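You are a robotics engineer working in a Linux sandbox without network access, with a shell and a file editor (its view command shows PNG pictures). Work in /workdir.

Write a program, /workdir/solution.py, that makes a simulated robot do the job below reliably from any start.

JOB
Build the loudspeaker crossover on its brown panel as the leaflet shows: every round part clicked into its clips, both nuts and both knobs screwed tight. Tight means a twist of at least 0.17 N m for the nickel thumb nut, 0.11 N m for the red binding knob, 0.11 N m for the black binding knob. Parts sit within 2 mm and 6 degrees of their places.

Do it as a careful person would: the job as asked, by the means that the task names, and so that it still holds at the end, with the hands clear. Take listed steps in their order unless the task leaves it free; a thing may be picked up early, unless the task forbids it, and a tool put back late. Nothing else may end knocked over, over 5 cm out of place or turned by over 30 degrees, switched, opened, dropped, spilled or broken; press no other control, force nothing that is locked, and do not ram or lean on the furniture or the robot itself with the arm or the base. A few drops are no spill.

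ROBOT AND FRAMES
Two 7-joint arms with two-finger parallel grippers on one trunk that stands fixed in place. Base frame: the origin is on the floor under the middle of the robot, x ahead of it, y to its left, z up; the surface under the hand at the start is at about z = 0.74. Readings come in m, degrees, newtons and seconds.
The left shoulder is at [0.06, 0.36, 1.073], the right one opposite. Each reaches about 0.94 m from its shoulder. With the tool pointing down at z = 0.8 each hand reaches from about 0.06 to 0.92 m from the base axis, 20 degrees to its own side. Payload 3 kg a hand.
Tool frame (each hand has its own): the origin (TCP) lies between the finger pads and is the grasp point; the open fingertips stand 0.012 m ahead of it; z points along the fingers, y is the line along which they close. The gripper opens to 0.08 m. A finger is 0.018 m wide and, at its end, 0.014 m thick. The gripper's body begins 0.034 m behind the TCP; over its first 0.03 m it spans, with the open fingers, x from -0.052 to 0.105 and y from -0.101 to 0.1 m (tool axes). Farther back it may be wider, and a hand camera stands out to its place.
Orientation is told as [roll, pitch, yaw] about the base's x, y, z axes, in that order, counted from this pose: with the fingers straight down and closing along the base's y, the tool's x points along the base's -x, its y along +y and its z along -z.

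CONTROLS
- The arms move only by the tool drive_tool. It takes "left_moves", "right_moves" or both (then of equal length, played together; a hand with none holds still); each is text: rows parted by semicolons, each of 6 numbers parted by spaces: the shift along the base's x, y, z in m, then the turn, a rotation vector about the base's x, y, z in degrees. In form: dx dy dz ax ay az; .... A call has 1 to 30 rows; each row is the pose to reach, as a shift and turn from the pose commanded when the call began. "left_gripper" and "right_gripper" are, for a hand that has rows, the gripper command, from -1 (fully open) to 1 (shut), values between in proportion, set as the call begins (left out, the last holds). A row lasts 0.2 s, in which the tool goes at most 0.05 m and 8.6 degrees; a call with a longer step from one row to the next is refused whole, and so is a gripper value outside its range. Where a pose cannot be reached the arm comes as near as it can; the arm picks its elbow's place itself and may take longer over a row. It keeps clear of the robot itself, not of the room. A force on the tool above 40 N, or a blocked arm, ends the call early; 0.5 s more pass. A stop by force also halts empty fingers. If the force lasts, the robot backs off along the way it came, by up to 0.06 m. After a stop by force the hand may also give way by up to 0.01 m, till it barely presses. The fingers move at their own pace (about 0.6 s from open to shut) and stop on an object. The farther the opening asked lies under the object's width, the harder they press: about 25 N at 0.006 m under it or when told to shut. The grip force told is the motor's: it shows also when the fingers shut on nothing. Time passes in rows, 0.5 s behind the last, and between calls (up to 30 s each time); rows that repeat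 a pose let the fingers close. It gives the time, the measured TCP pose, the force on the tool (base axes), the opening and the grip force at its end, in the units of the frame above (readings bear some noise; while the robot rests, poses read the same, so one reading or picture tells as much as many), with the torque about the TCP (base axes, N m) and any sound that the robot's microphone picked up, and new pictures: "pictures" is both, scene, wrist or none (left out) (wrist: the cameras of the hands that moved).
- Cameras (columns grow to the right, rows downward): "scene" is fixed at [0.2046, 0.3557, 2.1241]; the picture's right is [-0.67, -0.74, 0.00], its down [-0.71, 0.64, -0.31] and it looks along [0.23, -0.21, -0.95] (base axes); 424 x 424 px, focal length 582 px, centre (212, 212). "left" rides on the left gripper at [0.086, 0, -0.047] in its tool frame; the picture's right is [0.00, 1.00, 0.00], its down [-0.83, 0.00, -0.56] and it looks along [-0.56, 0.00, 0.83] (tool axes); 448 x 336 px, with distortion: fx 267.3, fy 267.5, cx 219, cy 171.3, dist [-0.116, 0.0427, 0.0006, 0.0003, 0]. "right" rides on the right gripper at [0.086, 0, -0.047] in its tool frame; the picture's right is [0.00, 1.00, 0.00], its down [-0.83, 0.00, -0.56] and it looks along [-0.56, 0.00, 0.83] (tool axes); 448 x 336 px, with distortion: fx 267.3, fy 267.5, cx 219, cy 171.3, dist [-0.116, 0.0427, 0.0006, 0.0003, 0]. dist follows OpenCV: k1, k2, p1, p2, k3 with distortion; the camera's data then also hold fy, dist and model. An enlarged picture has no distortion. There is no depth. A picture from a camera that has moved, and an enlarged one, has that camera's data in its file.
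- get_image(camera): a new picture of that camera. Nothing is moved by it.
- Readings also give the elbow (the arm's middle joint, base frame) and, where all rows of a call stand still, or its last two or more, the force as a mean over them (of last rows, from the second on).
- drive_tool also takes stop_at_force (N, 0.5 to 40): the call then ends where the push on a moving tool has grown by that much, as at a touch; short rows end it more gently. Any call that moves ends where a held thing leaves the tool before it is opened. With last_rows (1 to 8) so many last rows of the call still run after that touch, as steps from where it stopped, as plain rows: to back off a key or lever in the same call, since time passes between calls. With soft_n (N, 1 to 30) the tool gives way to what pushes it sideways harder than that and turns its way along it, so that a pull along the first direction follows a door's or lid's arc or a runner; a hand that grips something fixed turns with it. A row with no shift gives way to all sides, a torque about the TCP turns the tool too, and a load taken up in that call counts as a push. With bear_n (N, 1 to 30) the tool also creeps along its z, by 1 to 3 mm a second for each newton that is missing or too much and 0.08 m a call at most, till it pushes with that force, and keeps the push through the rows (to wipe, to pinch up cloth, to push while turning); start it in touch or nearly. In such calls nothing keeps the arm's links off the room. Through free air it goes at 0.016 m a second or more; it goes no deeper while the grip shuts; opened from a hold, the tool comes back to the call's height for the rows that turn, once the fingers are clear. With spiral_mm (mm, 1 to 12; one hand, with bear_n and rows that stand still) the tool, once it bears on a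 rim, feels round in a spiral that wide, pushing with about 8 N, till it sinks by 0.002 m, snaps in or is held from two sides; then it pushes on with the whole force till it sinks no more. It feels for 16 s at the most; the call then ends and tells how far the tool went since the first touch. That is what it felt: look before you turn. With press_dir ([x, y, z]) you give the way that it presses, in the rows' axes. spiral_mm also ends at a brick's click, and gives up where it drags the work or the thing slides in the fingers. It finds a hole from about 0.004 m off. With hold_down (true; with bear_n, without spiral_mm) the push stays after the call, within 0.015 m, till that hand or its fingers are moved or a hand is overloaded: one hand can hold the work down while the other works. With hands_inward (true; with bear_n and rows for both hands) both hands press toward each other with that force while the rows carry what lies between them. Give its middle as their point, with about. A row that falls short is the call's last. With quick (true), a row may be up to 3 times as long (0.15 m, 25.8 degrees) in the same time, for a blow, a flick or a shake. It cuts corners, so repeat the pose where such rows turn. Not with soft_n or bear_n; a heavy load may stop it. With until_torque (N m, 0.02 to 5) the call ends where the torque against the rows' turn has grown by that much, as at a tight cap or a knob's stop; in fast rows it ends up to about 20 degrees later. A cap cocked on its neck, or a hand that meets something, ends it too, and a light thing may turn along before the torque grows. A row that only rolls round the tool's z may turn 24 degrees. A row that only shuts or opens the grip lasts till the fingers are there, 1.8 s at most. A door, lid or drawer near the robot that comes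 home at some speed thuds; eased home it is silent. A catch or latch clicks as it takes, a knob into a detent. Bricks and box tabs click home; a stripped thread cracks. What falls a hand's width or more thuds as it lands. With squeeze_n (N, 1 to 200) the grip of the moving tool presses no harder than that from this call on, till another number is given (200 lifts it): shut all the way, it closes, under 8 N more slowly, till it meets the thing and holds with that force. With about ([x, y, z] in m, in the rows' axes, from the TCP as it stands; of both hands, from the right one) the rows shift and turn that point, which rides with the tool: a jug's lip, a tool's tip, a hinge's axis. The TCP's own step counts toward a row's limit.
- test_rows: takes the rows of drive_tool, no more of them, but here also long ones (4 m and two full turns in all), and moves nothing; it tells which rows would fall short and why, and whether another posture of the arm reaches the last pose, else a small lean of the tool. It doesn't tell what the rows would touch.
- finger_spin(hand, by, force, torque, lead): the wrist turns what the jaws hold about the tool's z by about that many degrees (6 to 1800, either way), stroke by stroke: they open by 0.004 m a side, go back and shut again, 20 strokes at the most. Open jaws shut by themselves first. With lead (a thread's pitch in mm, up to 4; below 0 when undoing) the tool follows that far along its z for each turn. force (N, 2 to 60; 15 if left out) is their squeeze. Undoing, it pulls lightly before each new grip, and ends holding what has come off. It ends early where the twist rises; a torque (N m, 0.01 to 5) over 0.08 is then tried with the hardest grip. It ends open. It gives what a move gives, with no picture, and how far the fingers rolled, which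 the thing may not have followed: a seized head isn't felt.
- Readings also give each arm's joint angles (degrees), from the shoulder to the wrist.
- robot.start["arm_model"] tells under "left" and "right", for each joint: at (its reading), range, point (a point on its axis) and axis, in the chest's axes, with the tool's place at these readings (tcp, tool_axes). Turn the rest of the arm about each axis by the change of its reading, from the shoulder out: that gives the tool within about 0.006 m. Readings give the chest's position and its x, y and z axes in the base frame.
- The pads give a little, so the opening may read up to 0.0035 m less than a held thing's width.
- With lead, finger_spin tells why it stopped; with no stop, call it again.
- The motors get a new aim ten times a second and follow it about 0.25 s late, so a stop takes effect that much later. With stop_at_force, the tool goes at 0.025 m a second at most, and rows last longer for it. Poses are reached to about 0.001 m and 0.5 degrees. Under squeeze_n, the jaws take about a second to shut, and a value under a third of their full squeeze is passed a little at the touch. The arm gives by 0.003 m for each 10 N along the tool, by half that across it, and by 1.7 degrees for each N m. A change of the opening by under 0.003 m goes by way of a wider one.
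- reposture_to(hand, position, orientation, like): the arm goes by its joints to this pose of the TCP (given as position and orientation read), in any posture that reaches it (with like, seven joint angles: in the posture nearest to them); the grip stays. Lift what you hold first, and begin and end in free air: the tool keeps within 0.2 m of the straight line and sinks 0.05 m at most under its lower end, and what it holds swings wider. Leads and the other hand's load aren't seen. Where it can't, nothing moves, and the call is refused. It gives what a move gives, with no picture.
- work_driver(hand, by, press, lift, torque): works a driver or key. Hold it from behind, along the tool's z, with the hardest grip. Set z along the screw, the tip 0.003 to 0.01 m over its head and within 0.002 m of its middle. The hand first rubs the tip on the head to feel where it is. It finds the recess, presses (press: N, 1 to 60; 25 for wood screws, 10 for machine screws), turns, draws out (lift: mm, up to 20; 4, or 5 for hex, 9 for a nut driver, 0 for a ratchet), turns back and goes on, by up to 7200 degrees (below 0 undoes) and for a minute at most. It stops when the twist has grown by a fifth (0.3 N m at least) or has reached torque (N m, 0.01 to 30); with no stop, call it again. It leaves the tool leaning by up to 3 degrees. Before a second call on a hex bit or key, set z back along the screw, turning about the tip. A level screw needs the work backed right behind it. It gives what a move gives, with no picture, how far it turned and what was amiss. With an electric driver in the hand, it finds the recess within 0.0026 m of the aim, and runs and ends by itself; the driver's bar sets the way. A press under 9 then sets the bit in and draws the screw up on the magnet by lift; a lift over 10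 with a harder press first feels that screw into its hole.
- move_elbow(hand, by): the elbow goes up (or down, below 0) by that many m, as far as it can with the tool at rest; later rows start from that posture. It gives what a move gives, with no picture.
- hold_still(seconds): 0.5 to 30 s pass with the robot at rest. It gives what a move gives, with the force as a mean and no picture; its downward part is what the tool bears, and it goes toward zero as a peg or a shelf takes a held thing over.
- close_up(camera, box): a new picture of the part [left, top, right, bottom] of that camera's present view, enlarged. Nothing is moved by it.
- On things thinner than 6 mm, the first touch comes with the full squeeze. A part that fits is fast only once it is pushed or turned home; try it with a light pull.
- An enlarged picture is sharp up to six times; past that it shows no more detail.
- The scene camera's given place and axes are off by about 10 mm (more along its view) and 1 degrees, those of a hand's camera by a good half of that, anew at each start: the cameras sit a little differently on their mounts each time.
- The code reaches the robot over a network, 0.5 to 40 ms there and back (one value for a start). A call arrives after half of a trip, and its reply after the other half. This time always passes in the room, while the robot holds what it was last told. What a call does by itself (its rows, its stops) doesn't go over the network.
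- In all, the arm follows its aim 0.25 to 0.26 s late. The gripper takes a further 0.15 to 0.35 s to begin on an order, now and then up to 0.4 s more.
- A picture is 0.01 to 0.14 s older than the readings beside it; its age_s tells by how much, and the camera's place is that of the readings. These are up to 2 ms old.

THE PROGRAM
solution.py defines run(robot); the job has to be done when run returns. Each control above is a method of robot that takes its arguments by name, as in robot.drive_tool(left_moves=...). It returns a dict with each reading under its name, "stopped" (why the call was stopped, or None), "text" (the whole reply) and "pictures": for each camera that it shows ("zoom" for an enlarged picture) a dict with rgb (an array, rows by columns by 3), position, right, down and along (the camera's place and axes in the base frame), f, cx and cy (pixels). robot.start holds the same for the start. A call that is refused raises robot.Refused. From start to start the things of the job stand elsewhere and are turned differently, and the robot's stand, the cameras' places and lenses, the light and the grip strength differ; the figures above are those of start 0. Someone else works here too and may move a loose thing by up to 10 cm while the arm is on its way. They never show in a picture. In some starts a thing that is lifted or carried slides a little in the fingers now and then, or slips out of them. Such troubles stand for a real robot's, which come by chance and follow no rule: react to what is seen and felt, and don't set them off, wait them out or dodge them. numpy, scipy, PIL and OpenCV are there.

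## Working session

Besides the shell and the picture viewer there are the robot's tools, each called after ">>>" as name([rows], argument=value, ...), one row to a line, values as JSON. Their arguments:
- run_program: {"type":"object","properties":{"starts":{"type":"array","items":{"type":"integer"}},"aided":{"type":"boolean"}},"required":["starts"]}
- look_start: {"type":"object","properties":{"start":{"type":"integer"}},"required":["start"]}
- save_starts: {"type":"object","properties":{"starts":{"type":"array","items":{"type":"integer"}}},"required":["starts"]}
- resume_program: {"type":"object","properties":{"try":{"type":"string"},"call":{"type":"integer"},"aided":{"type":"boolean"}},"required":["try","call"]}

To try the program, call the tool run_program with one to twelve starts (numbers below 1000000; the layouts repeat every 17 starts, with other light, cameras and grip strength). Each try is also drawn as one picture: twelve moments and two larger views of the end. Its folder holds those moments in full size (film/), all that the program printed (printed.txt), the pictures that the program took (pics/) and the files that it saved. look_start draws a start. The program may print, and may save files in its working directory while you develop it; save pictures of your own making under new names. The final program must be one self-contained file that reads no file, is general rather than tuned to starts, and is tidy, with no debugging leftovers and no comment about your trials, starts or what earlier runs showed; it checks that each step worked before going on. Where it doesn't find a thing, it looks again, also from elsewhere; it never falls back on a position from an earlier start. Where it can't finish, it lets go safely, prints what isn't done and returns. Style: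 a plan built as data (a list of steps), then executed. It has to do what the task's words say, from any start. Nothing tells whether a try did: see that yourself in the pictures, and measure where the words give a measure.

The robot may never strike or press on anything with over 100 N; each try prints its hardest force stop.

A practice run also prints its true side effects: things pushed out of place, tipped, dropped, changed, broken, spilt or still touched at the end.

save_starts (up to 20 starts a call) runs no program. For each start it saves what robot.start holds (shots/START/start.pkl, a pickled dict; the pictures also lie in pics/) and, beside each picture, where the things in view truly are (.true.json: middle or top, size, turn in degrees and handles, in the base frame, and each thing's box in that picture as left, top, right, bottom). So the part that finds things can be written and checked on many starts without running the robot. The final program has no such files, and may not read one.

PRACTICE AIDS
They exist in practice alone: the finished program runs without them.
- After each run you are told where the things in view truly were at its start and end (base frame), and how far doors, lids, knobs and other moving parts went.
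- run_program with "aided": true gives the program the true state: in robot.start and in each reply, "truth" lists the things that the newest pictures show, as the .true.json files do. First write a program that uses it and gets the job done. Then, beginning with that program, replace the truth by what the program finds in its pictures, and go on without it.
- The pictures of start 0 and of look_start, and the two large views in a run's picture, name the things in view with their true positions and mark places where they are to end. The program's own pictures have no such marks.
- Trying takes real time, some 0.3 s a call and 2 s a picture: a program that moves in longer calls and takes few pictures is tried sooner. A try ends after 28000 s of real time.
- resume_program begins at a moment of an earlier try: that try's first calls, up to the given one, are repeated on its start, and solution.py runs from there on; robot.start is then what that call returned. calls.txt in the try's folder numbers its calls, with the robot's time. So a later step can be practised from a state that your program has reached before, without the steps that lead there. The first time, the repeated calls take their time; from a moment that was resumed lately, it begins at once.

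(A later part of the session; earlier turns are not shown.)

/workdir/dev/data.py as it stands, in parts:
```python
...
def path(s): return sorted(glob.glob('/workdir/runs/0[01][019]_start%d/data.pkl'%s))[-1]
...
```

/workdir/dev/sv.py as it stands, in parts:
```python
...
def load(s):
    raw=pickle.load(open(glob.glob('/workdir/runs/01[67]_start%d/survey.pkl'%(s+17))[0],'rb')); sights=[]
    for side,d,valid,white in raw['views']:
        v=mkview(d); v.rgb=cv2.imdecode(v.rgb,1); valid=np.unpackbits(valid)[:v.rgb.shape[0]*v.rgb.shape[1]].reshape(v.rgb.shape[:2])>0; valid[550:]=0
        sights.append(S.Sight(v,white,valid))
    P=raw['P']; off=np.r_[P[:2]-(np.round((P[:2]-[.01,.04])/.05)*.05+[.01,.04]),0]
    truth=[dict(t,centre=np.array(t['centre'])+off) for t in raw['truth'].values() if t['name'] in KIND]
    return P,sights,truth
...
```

View /workdir/v/a.png

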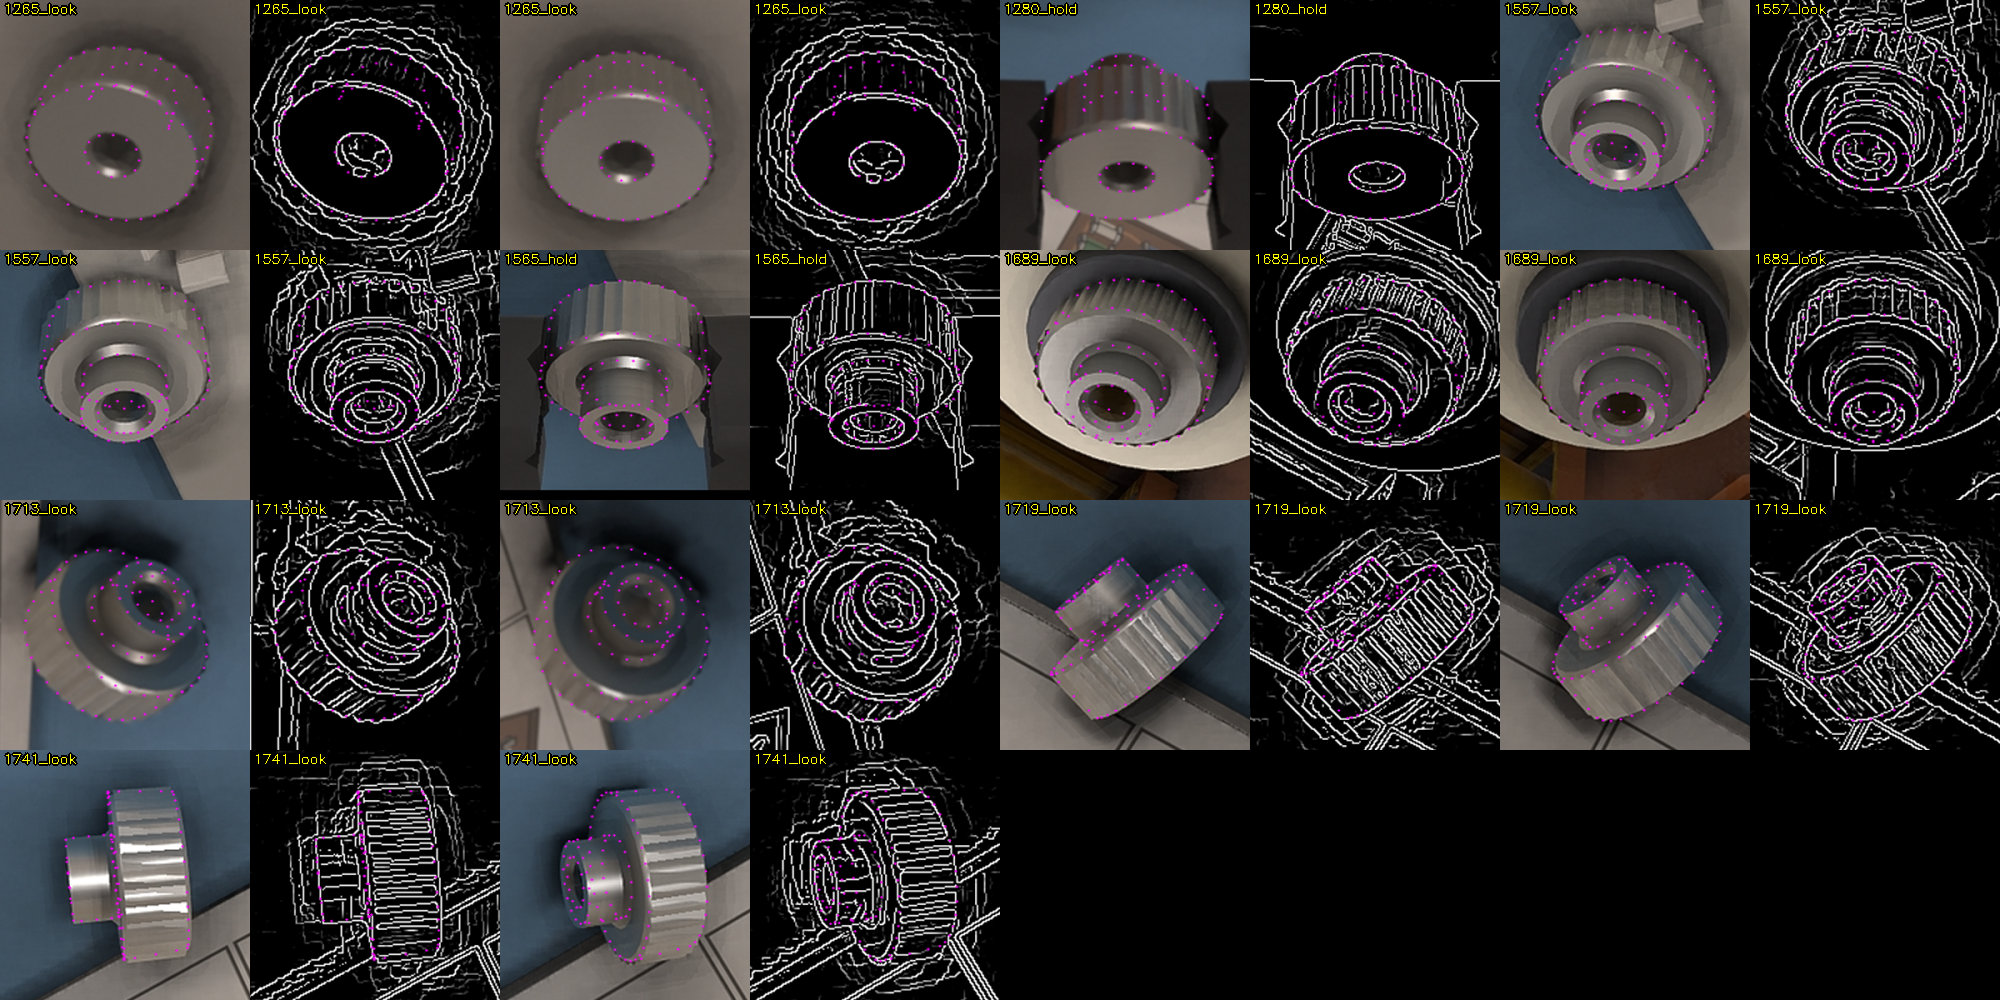

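```bash
cd /workdir && grep track runs/021_start16/log.txt | cut -c1-100 | awk '{printf "%s %s %s %s %s %s %s | ", $1,$3,$4,$5,$6,$7,$8} END{print ""}'; awk '$1>=1118 && $1<=1135' runs/021_start16/moves.txt | sed 's/stopped in row.*/STOP/; s/\[[-0-9., ]*\] None/ /' | cut -c1-220; awk '$1>=900 && $1<=929' runs/021_start16/moves.txt | sed 's/stopped in row.*/STOP/' | cut -c1-290
```

```text
191/130 89 [-0.2 -0.4 0. -2.1]  | 212/145 81 [-0.1 0. 0. 1.5]  | 236/165 78 [-0.2 0.1 0. 1.7]  | 254/180 138 [ 0.2 -0. 0. -2.4] | 272/193 110 [-0.2 -0.1 0. 0.8]  | 296/214 101 [ 0.1 0.2 0. -0.8] | 319/232 108 [ 0.1 -0.1 0. -1.5] | 343/251 128 [ 0.1 -0.3 0. 2.9] | 361/264 100 [0.2 0.2 0. 0.1]  | 385/286 92 [-0.1 0.2 0. 1.8]  | 409/304 89 [-0.1 -0.2 0. -1.1]  | 450/342 95 [-0.2 0.1 0. -0.8]  | 468/355 69 [ 0.3 -0.1 0. -1. | 491/373 70 [-0. 0.4 0. 1. ] | 515/393 77 [ 0. -0.4 0. -0.9] | 536/411 152 [-0.1 0.1 0. -3. ] | 557/426 106 [ 0.7 -0.2 0. -0.2] | 581/447 102 [0. 0.1 0. 1. ] | 637/498 93 [-0.1 0.2 0. -0.9]  | 656/513 59 [ 0.3 -0.3 0. 0.1] | 677/531 116 [ 0. -0.1 0. 0.5] | 695/546 76 [ -1.9 1.1 0. -24.2] | 712/561 63 [ 2.5 -0.9 0. 24.3] | 732/577 46 [-0.2 0.2 0. 0.8]  | 801/645 105 [-0.3 -0.3 0. -2.5]  | 823/659 108 [-0.2 0.2 0. 0.5]  | 843/674 57 [ 0.1 -0.3 0. 0.6] | 934/801 44 [-0.3 -0.9 0. -2.7]  | 958/824 85 [ 0.4 0.9 0. -1. | 1058/946 77 [-0.5 0.2 0. -1.3]  | 1077/964 125 [ 0.3 -0.3 0. 2.1] | 1098/978 100 [ 0.1 0. 0. -1.5] | 1117/994 127 [-0.3 -0.1 0. -1.2]  | 1143/1018 80 [0.4 0.1 0. 0.7]  | 1163/1034 46 [ 2.2 -1.4 0. 30.8] | 1186/1050 49 [ 0.1 -0.1 0. 0. | 1204/1064 59 [ 0.4 -0.1 0. 1.3] | 1226/1079 49 [0.1 0.3 0. 1.6]  | 1243/1095 94 [ -3.4 1.1 0. -39. | 1261/1106 96 [ 0.6 -0. 0. 4.4] | 1279/1120 36 [ 1.5 0.9 0. -11.9] | 1431/1323 42 [ 2.8 -1.2 0. 8.5] | 1571/1513 54 [ 0.6 -0.5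 0. 10.3] | 
1119 995.7 r 1 [-0.0029 -0.0006 -0.0267 -0.0002  0.1248 -0.2   ] {} -> [0.6104, -0.0034, 0.8081] [0.0, 3.1, -0.3] [-0.6, -0.3, -0.7] 0.01 0.0404 22.9   []
1121 997.0 r 3 [ 0.    -0.    -0.003  0.     0.     0.   ] {'stop_at_force': 3.5} -> [0.6094, -0.0042, 0.8055] [0.0, 3.1, -0.2] [0.5, -0.6, -0.8] 0.01 0.0404 23.5   []
1122 999.1 r 4 [ 0.0011  0.0005 -0.003   0.      0.      0.    ] {'stop_at_force': 3.5} -> [0.6102, -0.0037, 0.802] [0.0, 3.1, -0.3] [0.0, 0.1, -0.8] 0.01 0.0404 23.2   []
1123 1000.4 r 4 [ 0.0004  0.     -0.003   0.      0.      0.    ] {'stop_at_force': 3.5} -> [0.6104, -0.0038, 0.7993] [0.0, 3.1, -0.3] [1.1, 1.0, -0.1] 0.01 0.0404 23.2   []
1124 1002.3 r 3 [ 0.     0.    -0.003  0.     0.     0.   ] {'stop_at_force': 3.5} -> [0.6108, -0.0036, 0.7965] [0.0, 3.1, -0.3] [-0.5, 0.3, -1.7] -0.01 0.0404 23.1   []
1125 1003.4 r 3 [-0.     0.    -0.003  0.     0.     0.   ] {'stop_at_force': 3.5} -> [0.6109, -0.0039, 0.7934] [0.0, 3.1, -0.3] [0.6, 0.6, -1.7] -0.02 0.0404 23.1   []
1126 1004.8 r 4 [-0.      0.0003 -0.003   0.      0.      0.    ] {'stop_at_force': 3.5} -> [0.6108, -0.0038, 0.7902] [0.0, 3.1, -0.3] [0.3, 0.4, -0.7] 0.0 0.0404 22.9   []
1127 1005.9 r 3 [-0.     0.    -0.003  0.     0.     0.   ] {'stop_at_force': 3.5} -> [0.611, -0.0035, 0.7879] [0.0, 3.1, -0.3] [-0.3, 0.1, -1.4] 0.0 0.0404 23.4   []
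1128 1007.0 r 3 [-0.    -0.    -0.003  0.     0.     0.   ] {'stop_at_force': 3.5} -> [0.6112, -0.0036, 0.7845] [0.0, 3.2, -0.2] [-1.2, 0.5, -0.2] -0.03 0.0404 23.0   []
1129 1008.3 r 4 [-0.0004  0.     -0.003   0.      0.      0.    ] {'stop_at_force': 3.5} -> [0.6108, -0.0036, 0.7814] [0.0, 3.1, -0.3] [-0.2, 1.1, -0.8] 0.01 0.0404 22.7   []
1130 1009.5 r 3 [-0.     0.    -0.003  0.     0.     0.   ] {'stop_at_force': 3.5} -> [0.6107, -0.0036, 0.778] [0.0, 3.1, -0.2] [0.8, 0.4, -1.1] 0.0 0.0404 22.8   []
1131 1010.6 r 3 [ 0.     0.    -0.003  0.     0.     0.   ] {'stop_at_force': 3.5} -> [0.6106, -0.0039, 0.7767] [0.1, 3.0, -0.3] [1.8, 2.3, -0.2] -0.04 0.0404 23.2   []
1132 1011.9 r 4 [ 0.      0.0003 -0.003   0.      0.2907  0.    ] {'stop_at_force': 3.5} -> [0.6107, -0.0035, 0.7727] [0.0, 3.2, -0.2] [0.6, 1.4, -1.3] -0.01 0.0404 22.6   []
1133 1013.0 r 3 [ 0.    -0.    -0.003  0.     0.     0.   ] {'stop_at_force': 3.5} -> [0.6107, -0.0032, 0.7718] [0.0, 3.1, -0.2] [1.0, -0.5, -1.5] -0.03 0.0404 23.0 [-100.7, -67.7, 122.0, 93.7, 66.1, 62.2, -0.9] STOP
1134 1014.4 r 1 [0. 0. 0. 0. 0. 0.] {'right_gripper': -0.1975} -> [0.6091, -0.0033, 0.7728] [0.0, 3.1, -0.2] [0.0, 0.3, -0.8] -0.01 0.0476 0.0   []
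1135 1015.5 r 3 [ 0.0019 -0.      0.035   0.      0.      0.    ] {} -> [0.6115, -0.003, 0.8067] [0.0, 3.1, -0.2] [1.0, 0.0, -0.2] 0.0 0.0476 0.1   []
901 751.6 l 1 [0. 0. 0. 0. 0. 0.] {'left_gripper': 0.35} -> [0.6164, -0.1163, 0.7765] [0.0, 0.0, 152.5] [-0.3, -0.1, 0.0] 0.0 0.0259 0.1 [-111.4, -64.9, 139.9, 75.1, 44.8, 55.9, -187.6] None []
902 755.0 l 14 [  0.    0.   -0.    0.    0.  292.6] {} -> [0.6169, -0.1162, 0.7769] [-0.1, 0.1, 85.3] [0.2, 1.1, -0.1] 0.02 0.0259 0.1 [-99.5, -80.7, 114.0, 73.0, 73.3, 70.2, 97.7] None []
903 755.7 l 1 [-0.     -0.0006  0.0011  0.      0.     -0.    ] {} -> [0.6166, -0.1168, 0.7778] [-0.1, 0.1, 84.9] [0.4, 0.6, -0.4] 0.02 0.0259 0.3 [-99.5, -80.6, 114.0, 73.0, 73.2, 70.3, 97.4] None []
904 756.8 l 1 [0. 0. 0. 0. 0. 0.] {'squeeze_n': 30, 'left_gripper': 1.0} -> [0.6164, -0.1169, 0.7778] [-0.1, 0.1, 84.9] [-0.5, 0.0, 0.1] -0.01 0.0174 22.6 [-99.4, -80.6, 114.0, 73.0, 73.2, 70.3, 97.4] None []
905 759.9 l 14 [   0.        0.       -0.0008    0.        0.     -292.4   ] {'until_torque': 0.1} -> [0.6166, -0.1176, 0.7778] [0.0, 0.1, -156.2] [-0.4, 0.3, 1.1] 0.08 0.0171 22.9 [-107.4, -68.6, 132.6, 74.2, 52.6, 59.4, -138.7] STOP
907 761.4 l 1 [0. 0. 0. 0. 0. 0.] {'left_gripper': 0.35} -> [0.6166, -0.1176, 0.7778] [0.0, 0.1, -156.3] [0.1, 0.3, -0.8] 0.03 0.0258 0.0 [-107.4, -68.6, 132.6, 74.2, 52.6, 59.4, -138.8] None []
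908 764.3 l 12 [  0.    0.   -0.    0.    0.  243.8] {} -> [0.6165, -0.1181, 0.7781] [-0.1, 0.1, 87.5] [0.9, 0.2, 0.4] -0.01 0.0258 0.0 [-99.5, -80.9, 113.7, 72.7, 73.6, 70.5, 100.1] None []
909 765.1 l 1 [ 0.      0.0013 -0.      0.      0.      0.    ] {} -> [0.6167, -0.1159, 0.7777] [-0.1, 0.1, 87.4] [-0.1, 0.0, 1.1] 0.0 0.0258 0.0 [-99.3, -80.8, 113.7, 73.2, 73.6, 70.4, 99.7] None []
910 765.8 l 1 [-0.     -0.0009  0.      0.      0.      0.    ] {} -> [0.6168, -0.1174, 0.7778] [0.0, 0.1, 87.4] [-0.6, -0.1, -0.2] -0.01 0.0258 0.0 [-99.5, -80.9, 113.7, 72.7, 73.6, 70.5, 99.9] None []
911 766.5 l 1 [-0.      0.0006  0.      0.     -0.      0.    ] {} -> [0.6165, -0.1168, 0.7775] [-0.1, 0.1, 87.4] [0.0, 0.6, 0.0] 0.03 0.0258 0.0 [-99.4, -80.9, 113.7, 73.0, 73.6, 70.4, 99.8] None []
912 767.5 l 1 [0. 0. 0. 0. 0. 0.] {'squeeze_n': 30, 'left_gripper': 1.0} -> [0.6163, -0.1168, 0.7775] [0.0, 0.1, 87.4] [-1.2, -0.7, 0.5] 0.0 0.0175 23.2 [-99.3, -80.8, 113.7, 73.1, 73.6, 70.5, 99.7] None []
913 773.0 l 15 [  0.   0.  -0.   0.   0. -45.] {'until_torque': 0.264} -> [0.6169, -0.1173, 0.7775] [0.0, 0.3, 42.9] [-0.4, 1.2, 2.4] 0.19 0.0172 22.8 [-100.4, -79.1, 116.2, 72.8, 71.0, 69.2, 55.7] None []
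915 774.2 l 1 [0. 0. 0. 0. 0. 0.] {'left_gripper': 0.35} -> [0.6171, -0.1171, 0.7765] [0.0, 0.3, 42.2] [-0.2, 0.4, 0.5] 0.01 0.0257 0.0 [-100.5, -79.2, 116.2, 72.7, 71.0, 69.1, 55.1] None []
916 775.3 l 3 [ 0.   0.  -0.   0.   0.  49.9] {} -> [0.617, -0.1161, 0.7772] [0.0, 0.1, 92.4] [-0.7, 0.1, 0.6] 0.02 0.0257 0.0 [-99.4, -81.0, 113.6, 73.0, 73.8, 70.5, 104.7] None []
917 776.0 l 1 [-0.0004 -0.0007  0.0008  0.      0.     -0.    ] {} -> [0.6163, -0.1171, 0.7781] [0.0, 0.1, 92.2] [-0.3, 1.5, -0.2] 0.0 0.0257 0.0 [-99.3, -80.9, 113.5, 73.0, 73.7, 70.6, 104.6] None []
918 777.1 l 1 [0. 0. 0. 0. 0. 0.] {'squeeze_n': 30, 'left_gripper': 1.0} -> [0.616, -0.1172, 0.7781] [0.0, 0.1, 92.2] [-1.5, 0.2, 0.0] 0.06 0.017 22.9 [-99.3, -80.9, 113.6, 73.0, 73.7, 70.6, 104.5] None []
919 778.0 l 10 [  0.   0.  -0.   0.   0. -15.] {'until_torque': 0.14300000000000002} -> [0.616, -0.117, 0.7781] [0.0, 0.1, 92.1] [-0.3, 0.5, -0.8] -0.04 0.017 23.6 [-99.3, -80.9, 113.6, 73.1, 73.7, 70.6, 104.5] STOP
921 779.2 l 1 [0. 0. 0. 0. 0. 0.] {'left_gripper': 0.38749999999999996} -> [0.616, -0.117, 0.7781] [0.0, 0.1, 92.1] [0.1, -0.5, -0.1] 0.0 0.0246 0.1 [-99.3, -80.9, 113.6, 73.0, 73.7, 70.7, 104.5] None []
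922 780.3 l 3 [-0.      0.0001  0.035   0.      0.      0.    ] {} -> [0.6158, -0.1171, 0.8128] [0.0, 0.1, 92.1] [0.6, 0.2, -0.3] 0.03 0.0246 0.1 [-98.1, -78.1, 111.7, 74.6, 72.2, 72.9, 104.3] None []
923 784.9 l 20 [  -0.0189   -0.0005    0.0118    0.0102   -0.2791 -159.9998] {'left_gripper': 0.4} -> [0.5969, -0.1168, 0.8245] [-0.2, 0.1, -68.3] [-0.3, 0.2, 1.1] -0.02 0.0246 0.0 [-98.6, -67.4, 122.0, 80.3, 59.6, 65.5, -53.9] None []
924 789.4 l 20 [  -0.0189   -0.0005    0.0118    0.0102   -0.2791 -159.9998] {'left_gripper': 0.4} -> [0.5786, -0.1179, 0.8372] [0.0, 0.2, 131.6] [-0.2, 0.1, 0.2] -0.01 0.0246 0.1 [-105.3, -53.5, 138.9, 86.8, 40.2, 55.0, -206.8] None []
925 790.5 l 5 [ -0.0047  -0.0001   0.003    0.0026  -0.0698 -39.9999] {'left_gripper': 0.4} -> [0.5761, -0.1197, 0.8387] [-0.6, 0.0, 116.4] [-0.2, -0.2, 0.8] -0.03 0.0246 0.1 [-123.6, -45.0, 163.7, 88.8, 14.6, 48.2, -208.7] None ['left hand out of reach, approached as far as the arm can: r
927 795.1 l 20 [  0.0201   0.0014  -0.0115  -1.1881  -0.4377 159.8524] {'left_gripper': 0.4} -> [0.5957, -0.1182, 0.8263] [0.3, 0.0, -83.6] [0.0, -0.2, 0.4] -0.01 0.0246 0.0 [-100.7, -63.4, 127.3, 81.4, 53.5, 61.7, -67.1] None []
928 799.7 l 20 [  0.0201   0.0014  -0.0115  -0.479    0.0495 159.8567] {'left_gripper': 0.4} -> [0.6164, -0.1166, 0.8154] [0.4, 0.0, 76.3] [0.8, 0.5, -0.3] -0.01 0.0246 0.0 [-99.6, -75.5, 114.9, 74.2, 68.2, 71.4, 89.4] None []
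929 800.6 l 2 [ 0.002   0.0001 -0.0011 -0.0219  0.0507 15.9857] {'left_gripper': 0.4} -> [0.6188, -0.1165, 0.8138] [0.3, 0.0, 92.2] [-0.5, -0.9, -0.7] 0.0 0.0246 0.0 [-99.6, -76.5, 114.0, 73.7, 69.4, 72.0, 105.1] None []
```

```bash
cd /workdir && cat > dev/t17.py <<'E'
import sys; sys.path.insert(0,'/workdir/dev')
from sv import *
import collections
E=collections.defaultdict(list)
for run in sorted(glob.glob('runs/%s*'%sys.argv[1])):
    last=None
    for f in sorted(glob.glob(run+'/k*_*.pkl')):
        r=pickle.load(open(f,'rb'))
        if r['tag']!='hold': last=None; continue
        t=r['truth']
        if t is None: continue
        pl,ax=r['tool']; h=ax.T@(t['centre']-pl)*1000; e=ax.T@(r['part'][1]-t['centre'])*1000
        if np.linalg.norm(e)<5: E[r['part'][0]].append(np.r_[e,r['part'][3]])
        if last is not None and np.linalg.norm(h-last)>1.8: print(f[5:],r['part'][0],last.round(1),h.round(1),'err',e.round(1),round(r['part'][3],2))
        last=h
for k,v in E.items(): v=np.array(v); print(k[:16].ljust(16),len(v),v.mean(0).round(2),v.std(0).round(2),'min',v[:,3].min().round(2))
E
python3 dev/t17.py 021; awk '$1>=591 && $1<=600' runs/021_start16/moves.txt | sed 's/\[[-0-9., ]*\] None/ /' | cut -c1-420; ls runs/021_start16/pics | sed -n '200,203p'; cat runs/021_start16/pics/$(ls runs/021_start16/pics | grep json | sed -n 150p)
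```

```text
021_start13/k0325_hold.pkl green power resistor [-0.3 -0.5  8. ] [ 1.6 -0.   7.8] err [ 0.3 -0.4  0.2] 0.69
021_start16/k0451_hold.pkl blue film capacitor [0.9 0.3 6. ] [ 1.6  0.4 10.8] err [ 1.  -0.8 -1.1] 0.71
white speaker fu 19 [ 0.87 -0.02 -0.45  0.77] [0.49 0.4  0.38 0.05] min 0.68
green power resi 25 [ 0.94 -0.05 -0.26  0.73] [0.71 0.43 0.57 0.04] min 0.68
blue film capaci 11 [ 0.78 -0.25 -0.39  0.75] [0.57 0.34 0.49 0.03] min 0.7
red tweeter capa 9 [ 0.6  -0.48 -0.26  0.75] [0.34 0.31 0.39 0.04] min 0.71
iron-cored coil  14 [ 0.66 -0.36 -0.43  0.8 ] [0.41 0.41 0.54 0.06] min 0.69
yellow film capa 4 [ 0.53  0.13 -0.14  0.74] [0.35 0.2  0.25 0.02] min 0.71
black post colla 3 [-1.25 -0.08  0.83  0.78] [0.14 0.46 0.16 0.02] min 0.76
red post collar  5 [-1.35 -0.16  0.84  0.72] [0.77 0.26 0.39 0.07] min 0.63
red binding knob 3 [-0.39  0.11 -0.49  0.63] [0.49 0.07 0.25 0.02] min 0.61
large air coil   3 [-0.1   0.07  0.06  0.72] [0.45 0.23 0.22 0.02] min 0.7
small air coil   3 [-0.57  0.12  0.15  0.7 ] [0.25 0.25 0.1  0.03] min 0.66
clamp disc       9 [-1.09  0.12  0.66  0.69] [0.8  0.3  0.32 0.04] min 0.62
nickel thumb nut 6 [-0.14 -0.    0.14  0.85] [0.38 0.36 0.52 0.01] min 0.83
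591 457.2 l 5 [ 0.0002 -0.0015 -0.0089  0.      0.      0.    ] {'stop_at_force': 5} -> [0.6798, 0.3563, 0.761] [-10.2, -0.1, 19.2] [0.1, 0.5, 0.7] -0.02 0.0319 0.0   []
592 458.4 l 1 [0. 0. 0. 0. 0. 0.] {'squeeze_n': 30, 'left_gripper': 1.0} -> [0.6797, 0.356, 0.7611] [-10.2, -0.1, 19.2] [0.2, -1.2, 1.4] -0.02 0.0231 23.0   []
593 459.5 l 3 [-0.0004  0.001   0.012   0.      0.      0.    ] {'stop_at_force': 10} -> [0.6802, 0.3571, 0.7723] [-10.2, -0.1, 19.2] [0.4, -0.2, -1.2] -0.01 0.0231 23.5   []
595 460.6 l 2 [ 0.      0.      0.0411  0.     -0.     -0.    ] {} -> [0.678, 0.3571, 0.8149] [-10.2, -0.1, 19.2] [-0.7, 0.6, -0.1] -0.03 0.0237 0.1   []
596 461.8 l 14 [  -0.179    -0.2856    0.0141    9.6333   -7.0317 -109.0325] {} -> [0.6485, 0.3094, 0.817] [-8.2, -2.8, 1.0] [-0.4, -1.5, 0.4] 0.0 0.0 18.6 [-14.1, 30.8, 17.5, 120.4, -1.5, 26.9, 2.9] stopped in row 4 (left hand): the held thing left the tool; the commanded pose is now the measured one []
597 463.6 l 6 [-0.001   0.0028  0.0198  0.      0.      0.    ] {'stop_at_force': 8} -> [0.6489, 0.3151, 0.8365] [-8.2, -2.8, 1.4] [-1.1, 0.2, -0.1] 0.02 0.0 17.9   []
598 464.7 l 1 [0. 0. 0. 0. 0. 0.] {'left_gripper': 0.8125} -> [0.6488, 0.3151, 0.8366] [-8.2, -2.8, 1.4] [-0.8, -0.2, -0.5] -0.02 0.0082 0.1   []
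599 465.8 l 3 [-0.0018  0.005   0.0346  0.      0.      0.    ] {} -> [0.6466, 0.3196, 0.8709] [-8.2, -2.8, 1.4] [0.8, -1.1, 0.9] 0.03 0.0082 0.1   []
600 467.2 l 4 [-0.1316  0.0643  0.0891  8.1638  2.8952 -1.197 ] {'quick': True} -> [0.5137, 0.3835, 0.9585] [-0.1, -0.2, -0.1] [0.8, -0.3, 0.4] 0.01 0.0082 0.0   []
1102_zoom.png
1106_zoom.json
1106_zoom.png
1108_zoom.json
{"position": [0.5261, 0.0546, 0.8858], "right": [-0.2645, 0.9644, -0.0017], "down": [0.8066, 0.2222, 0.5477], "along": [0.5287, 0.1435, -0.8366], "f": 553.0, "cx": 2.1, "cy": 384.6, "age_s": 0.024}
```

```bash
cd /workdir && wc -l src/*.py dev/*.py && cat dev/build.sh
```

```text
   296 src/a_head.py
   206 src/b_arm.py
   249 src/c_parts.py
    47 src/c_plan.py
   282 src/d_table.py
   153 src/e_room.py
   446 src/f_bench.py
    42 dev/ba.py
    31 dev/base.py
    48 dev/data.py
    56 dev/fitpanel.py
    28 dev/geo.py
    12 dev/ks.py
    17 dev/mkset.py
     9 dev/sheet.py
     5 dev/show.py
    66 dev/spy.py
     3 dev/sub.py
    22 dev/sv.py
    27 dev/sv2.py
     9 dev/sv3.py
     5 dev/t1.py
    30 dev/t10.py
     5 dev/t11.py
    12 dev/t12.py
    11 dev/t13.py
    12 dev/t14.py
    20 dev/t15.py
    16 dev/t16.py
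    16 dev/t17.py
    19 dev/t2.py
     9 dev/t3.py
    15 dev/t4.py
    29 dev/t5.py
     4 dev/t6.py
    28 dev/t7.py
    15 dev/t8.py
    11 dev/t9.py
    31 dev/tsurvey.py
    18 dev/tsurvey2.py
    44 dev/tune.py
    18 dev/util.py
    32 dev/x1.py
    59 dev/x2.py
    21 dev/x3.py
    38 dev/x4.py
    20 dev/x5.py
    41 dev/x6.py
    32 dev/x7.py
    22 dev/x8.py
    17 dev/x9.py
  2704 total
#!/bin/bash
# dev/build.sh [final] : builds solution.py; the dev build keeps the #DEV lines and adds dev/spy.py
cd /workdir
if [ "$1" = final ]; then cat src/[a-y]_*.py | grep -v '#DEV$' > solution.py; else cat src/[a-y]_*.py dev/spy.py "$@" > solution.py; fi
python3 -m py_compile solution.py && wc -l solution.py
```

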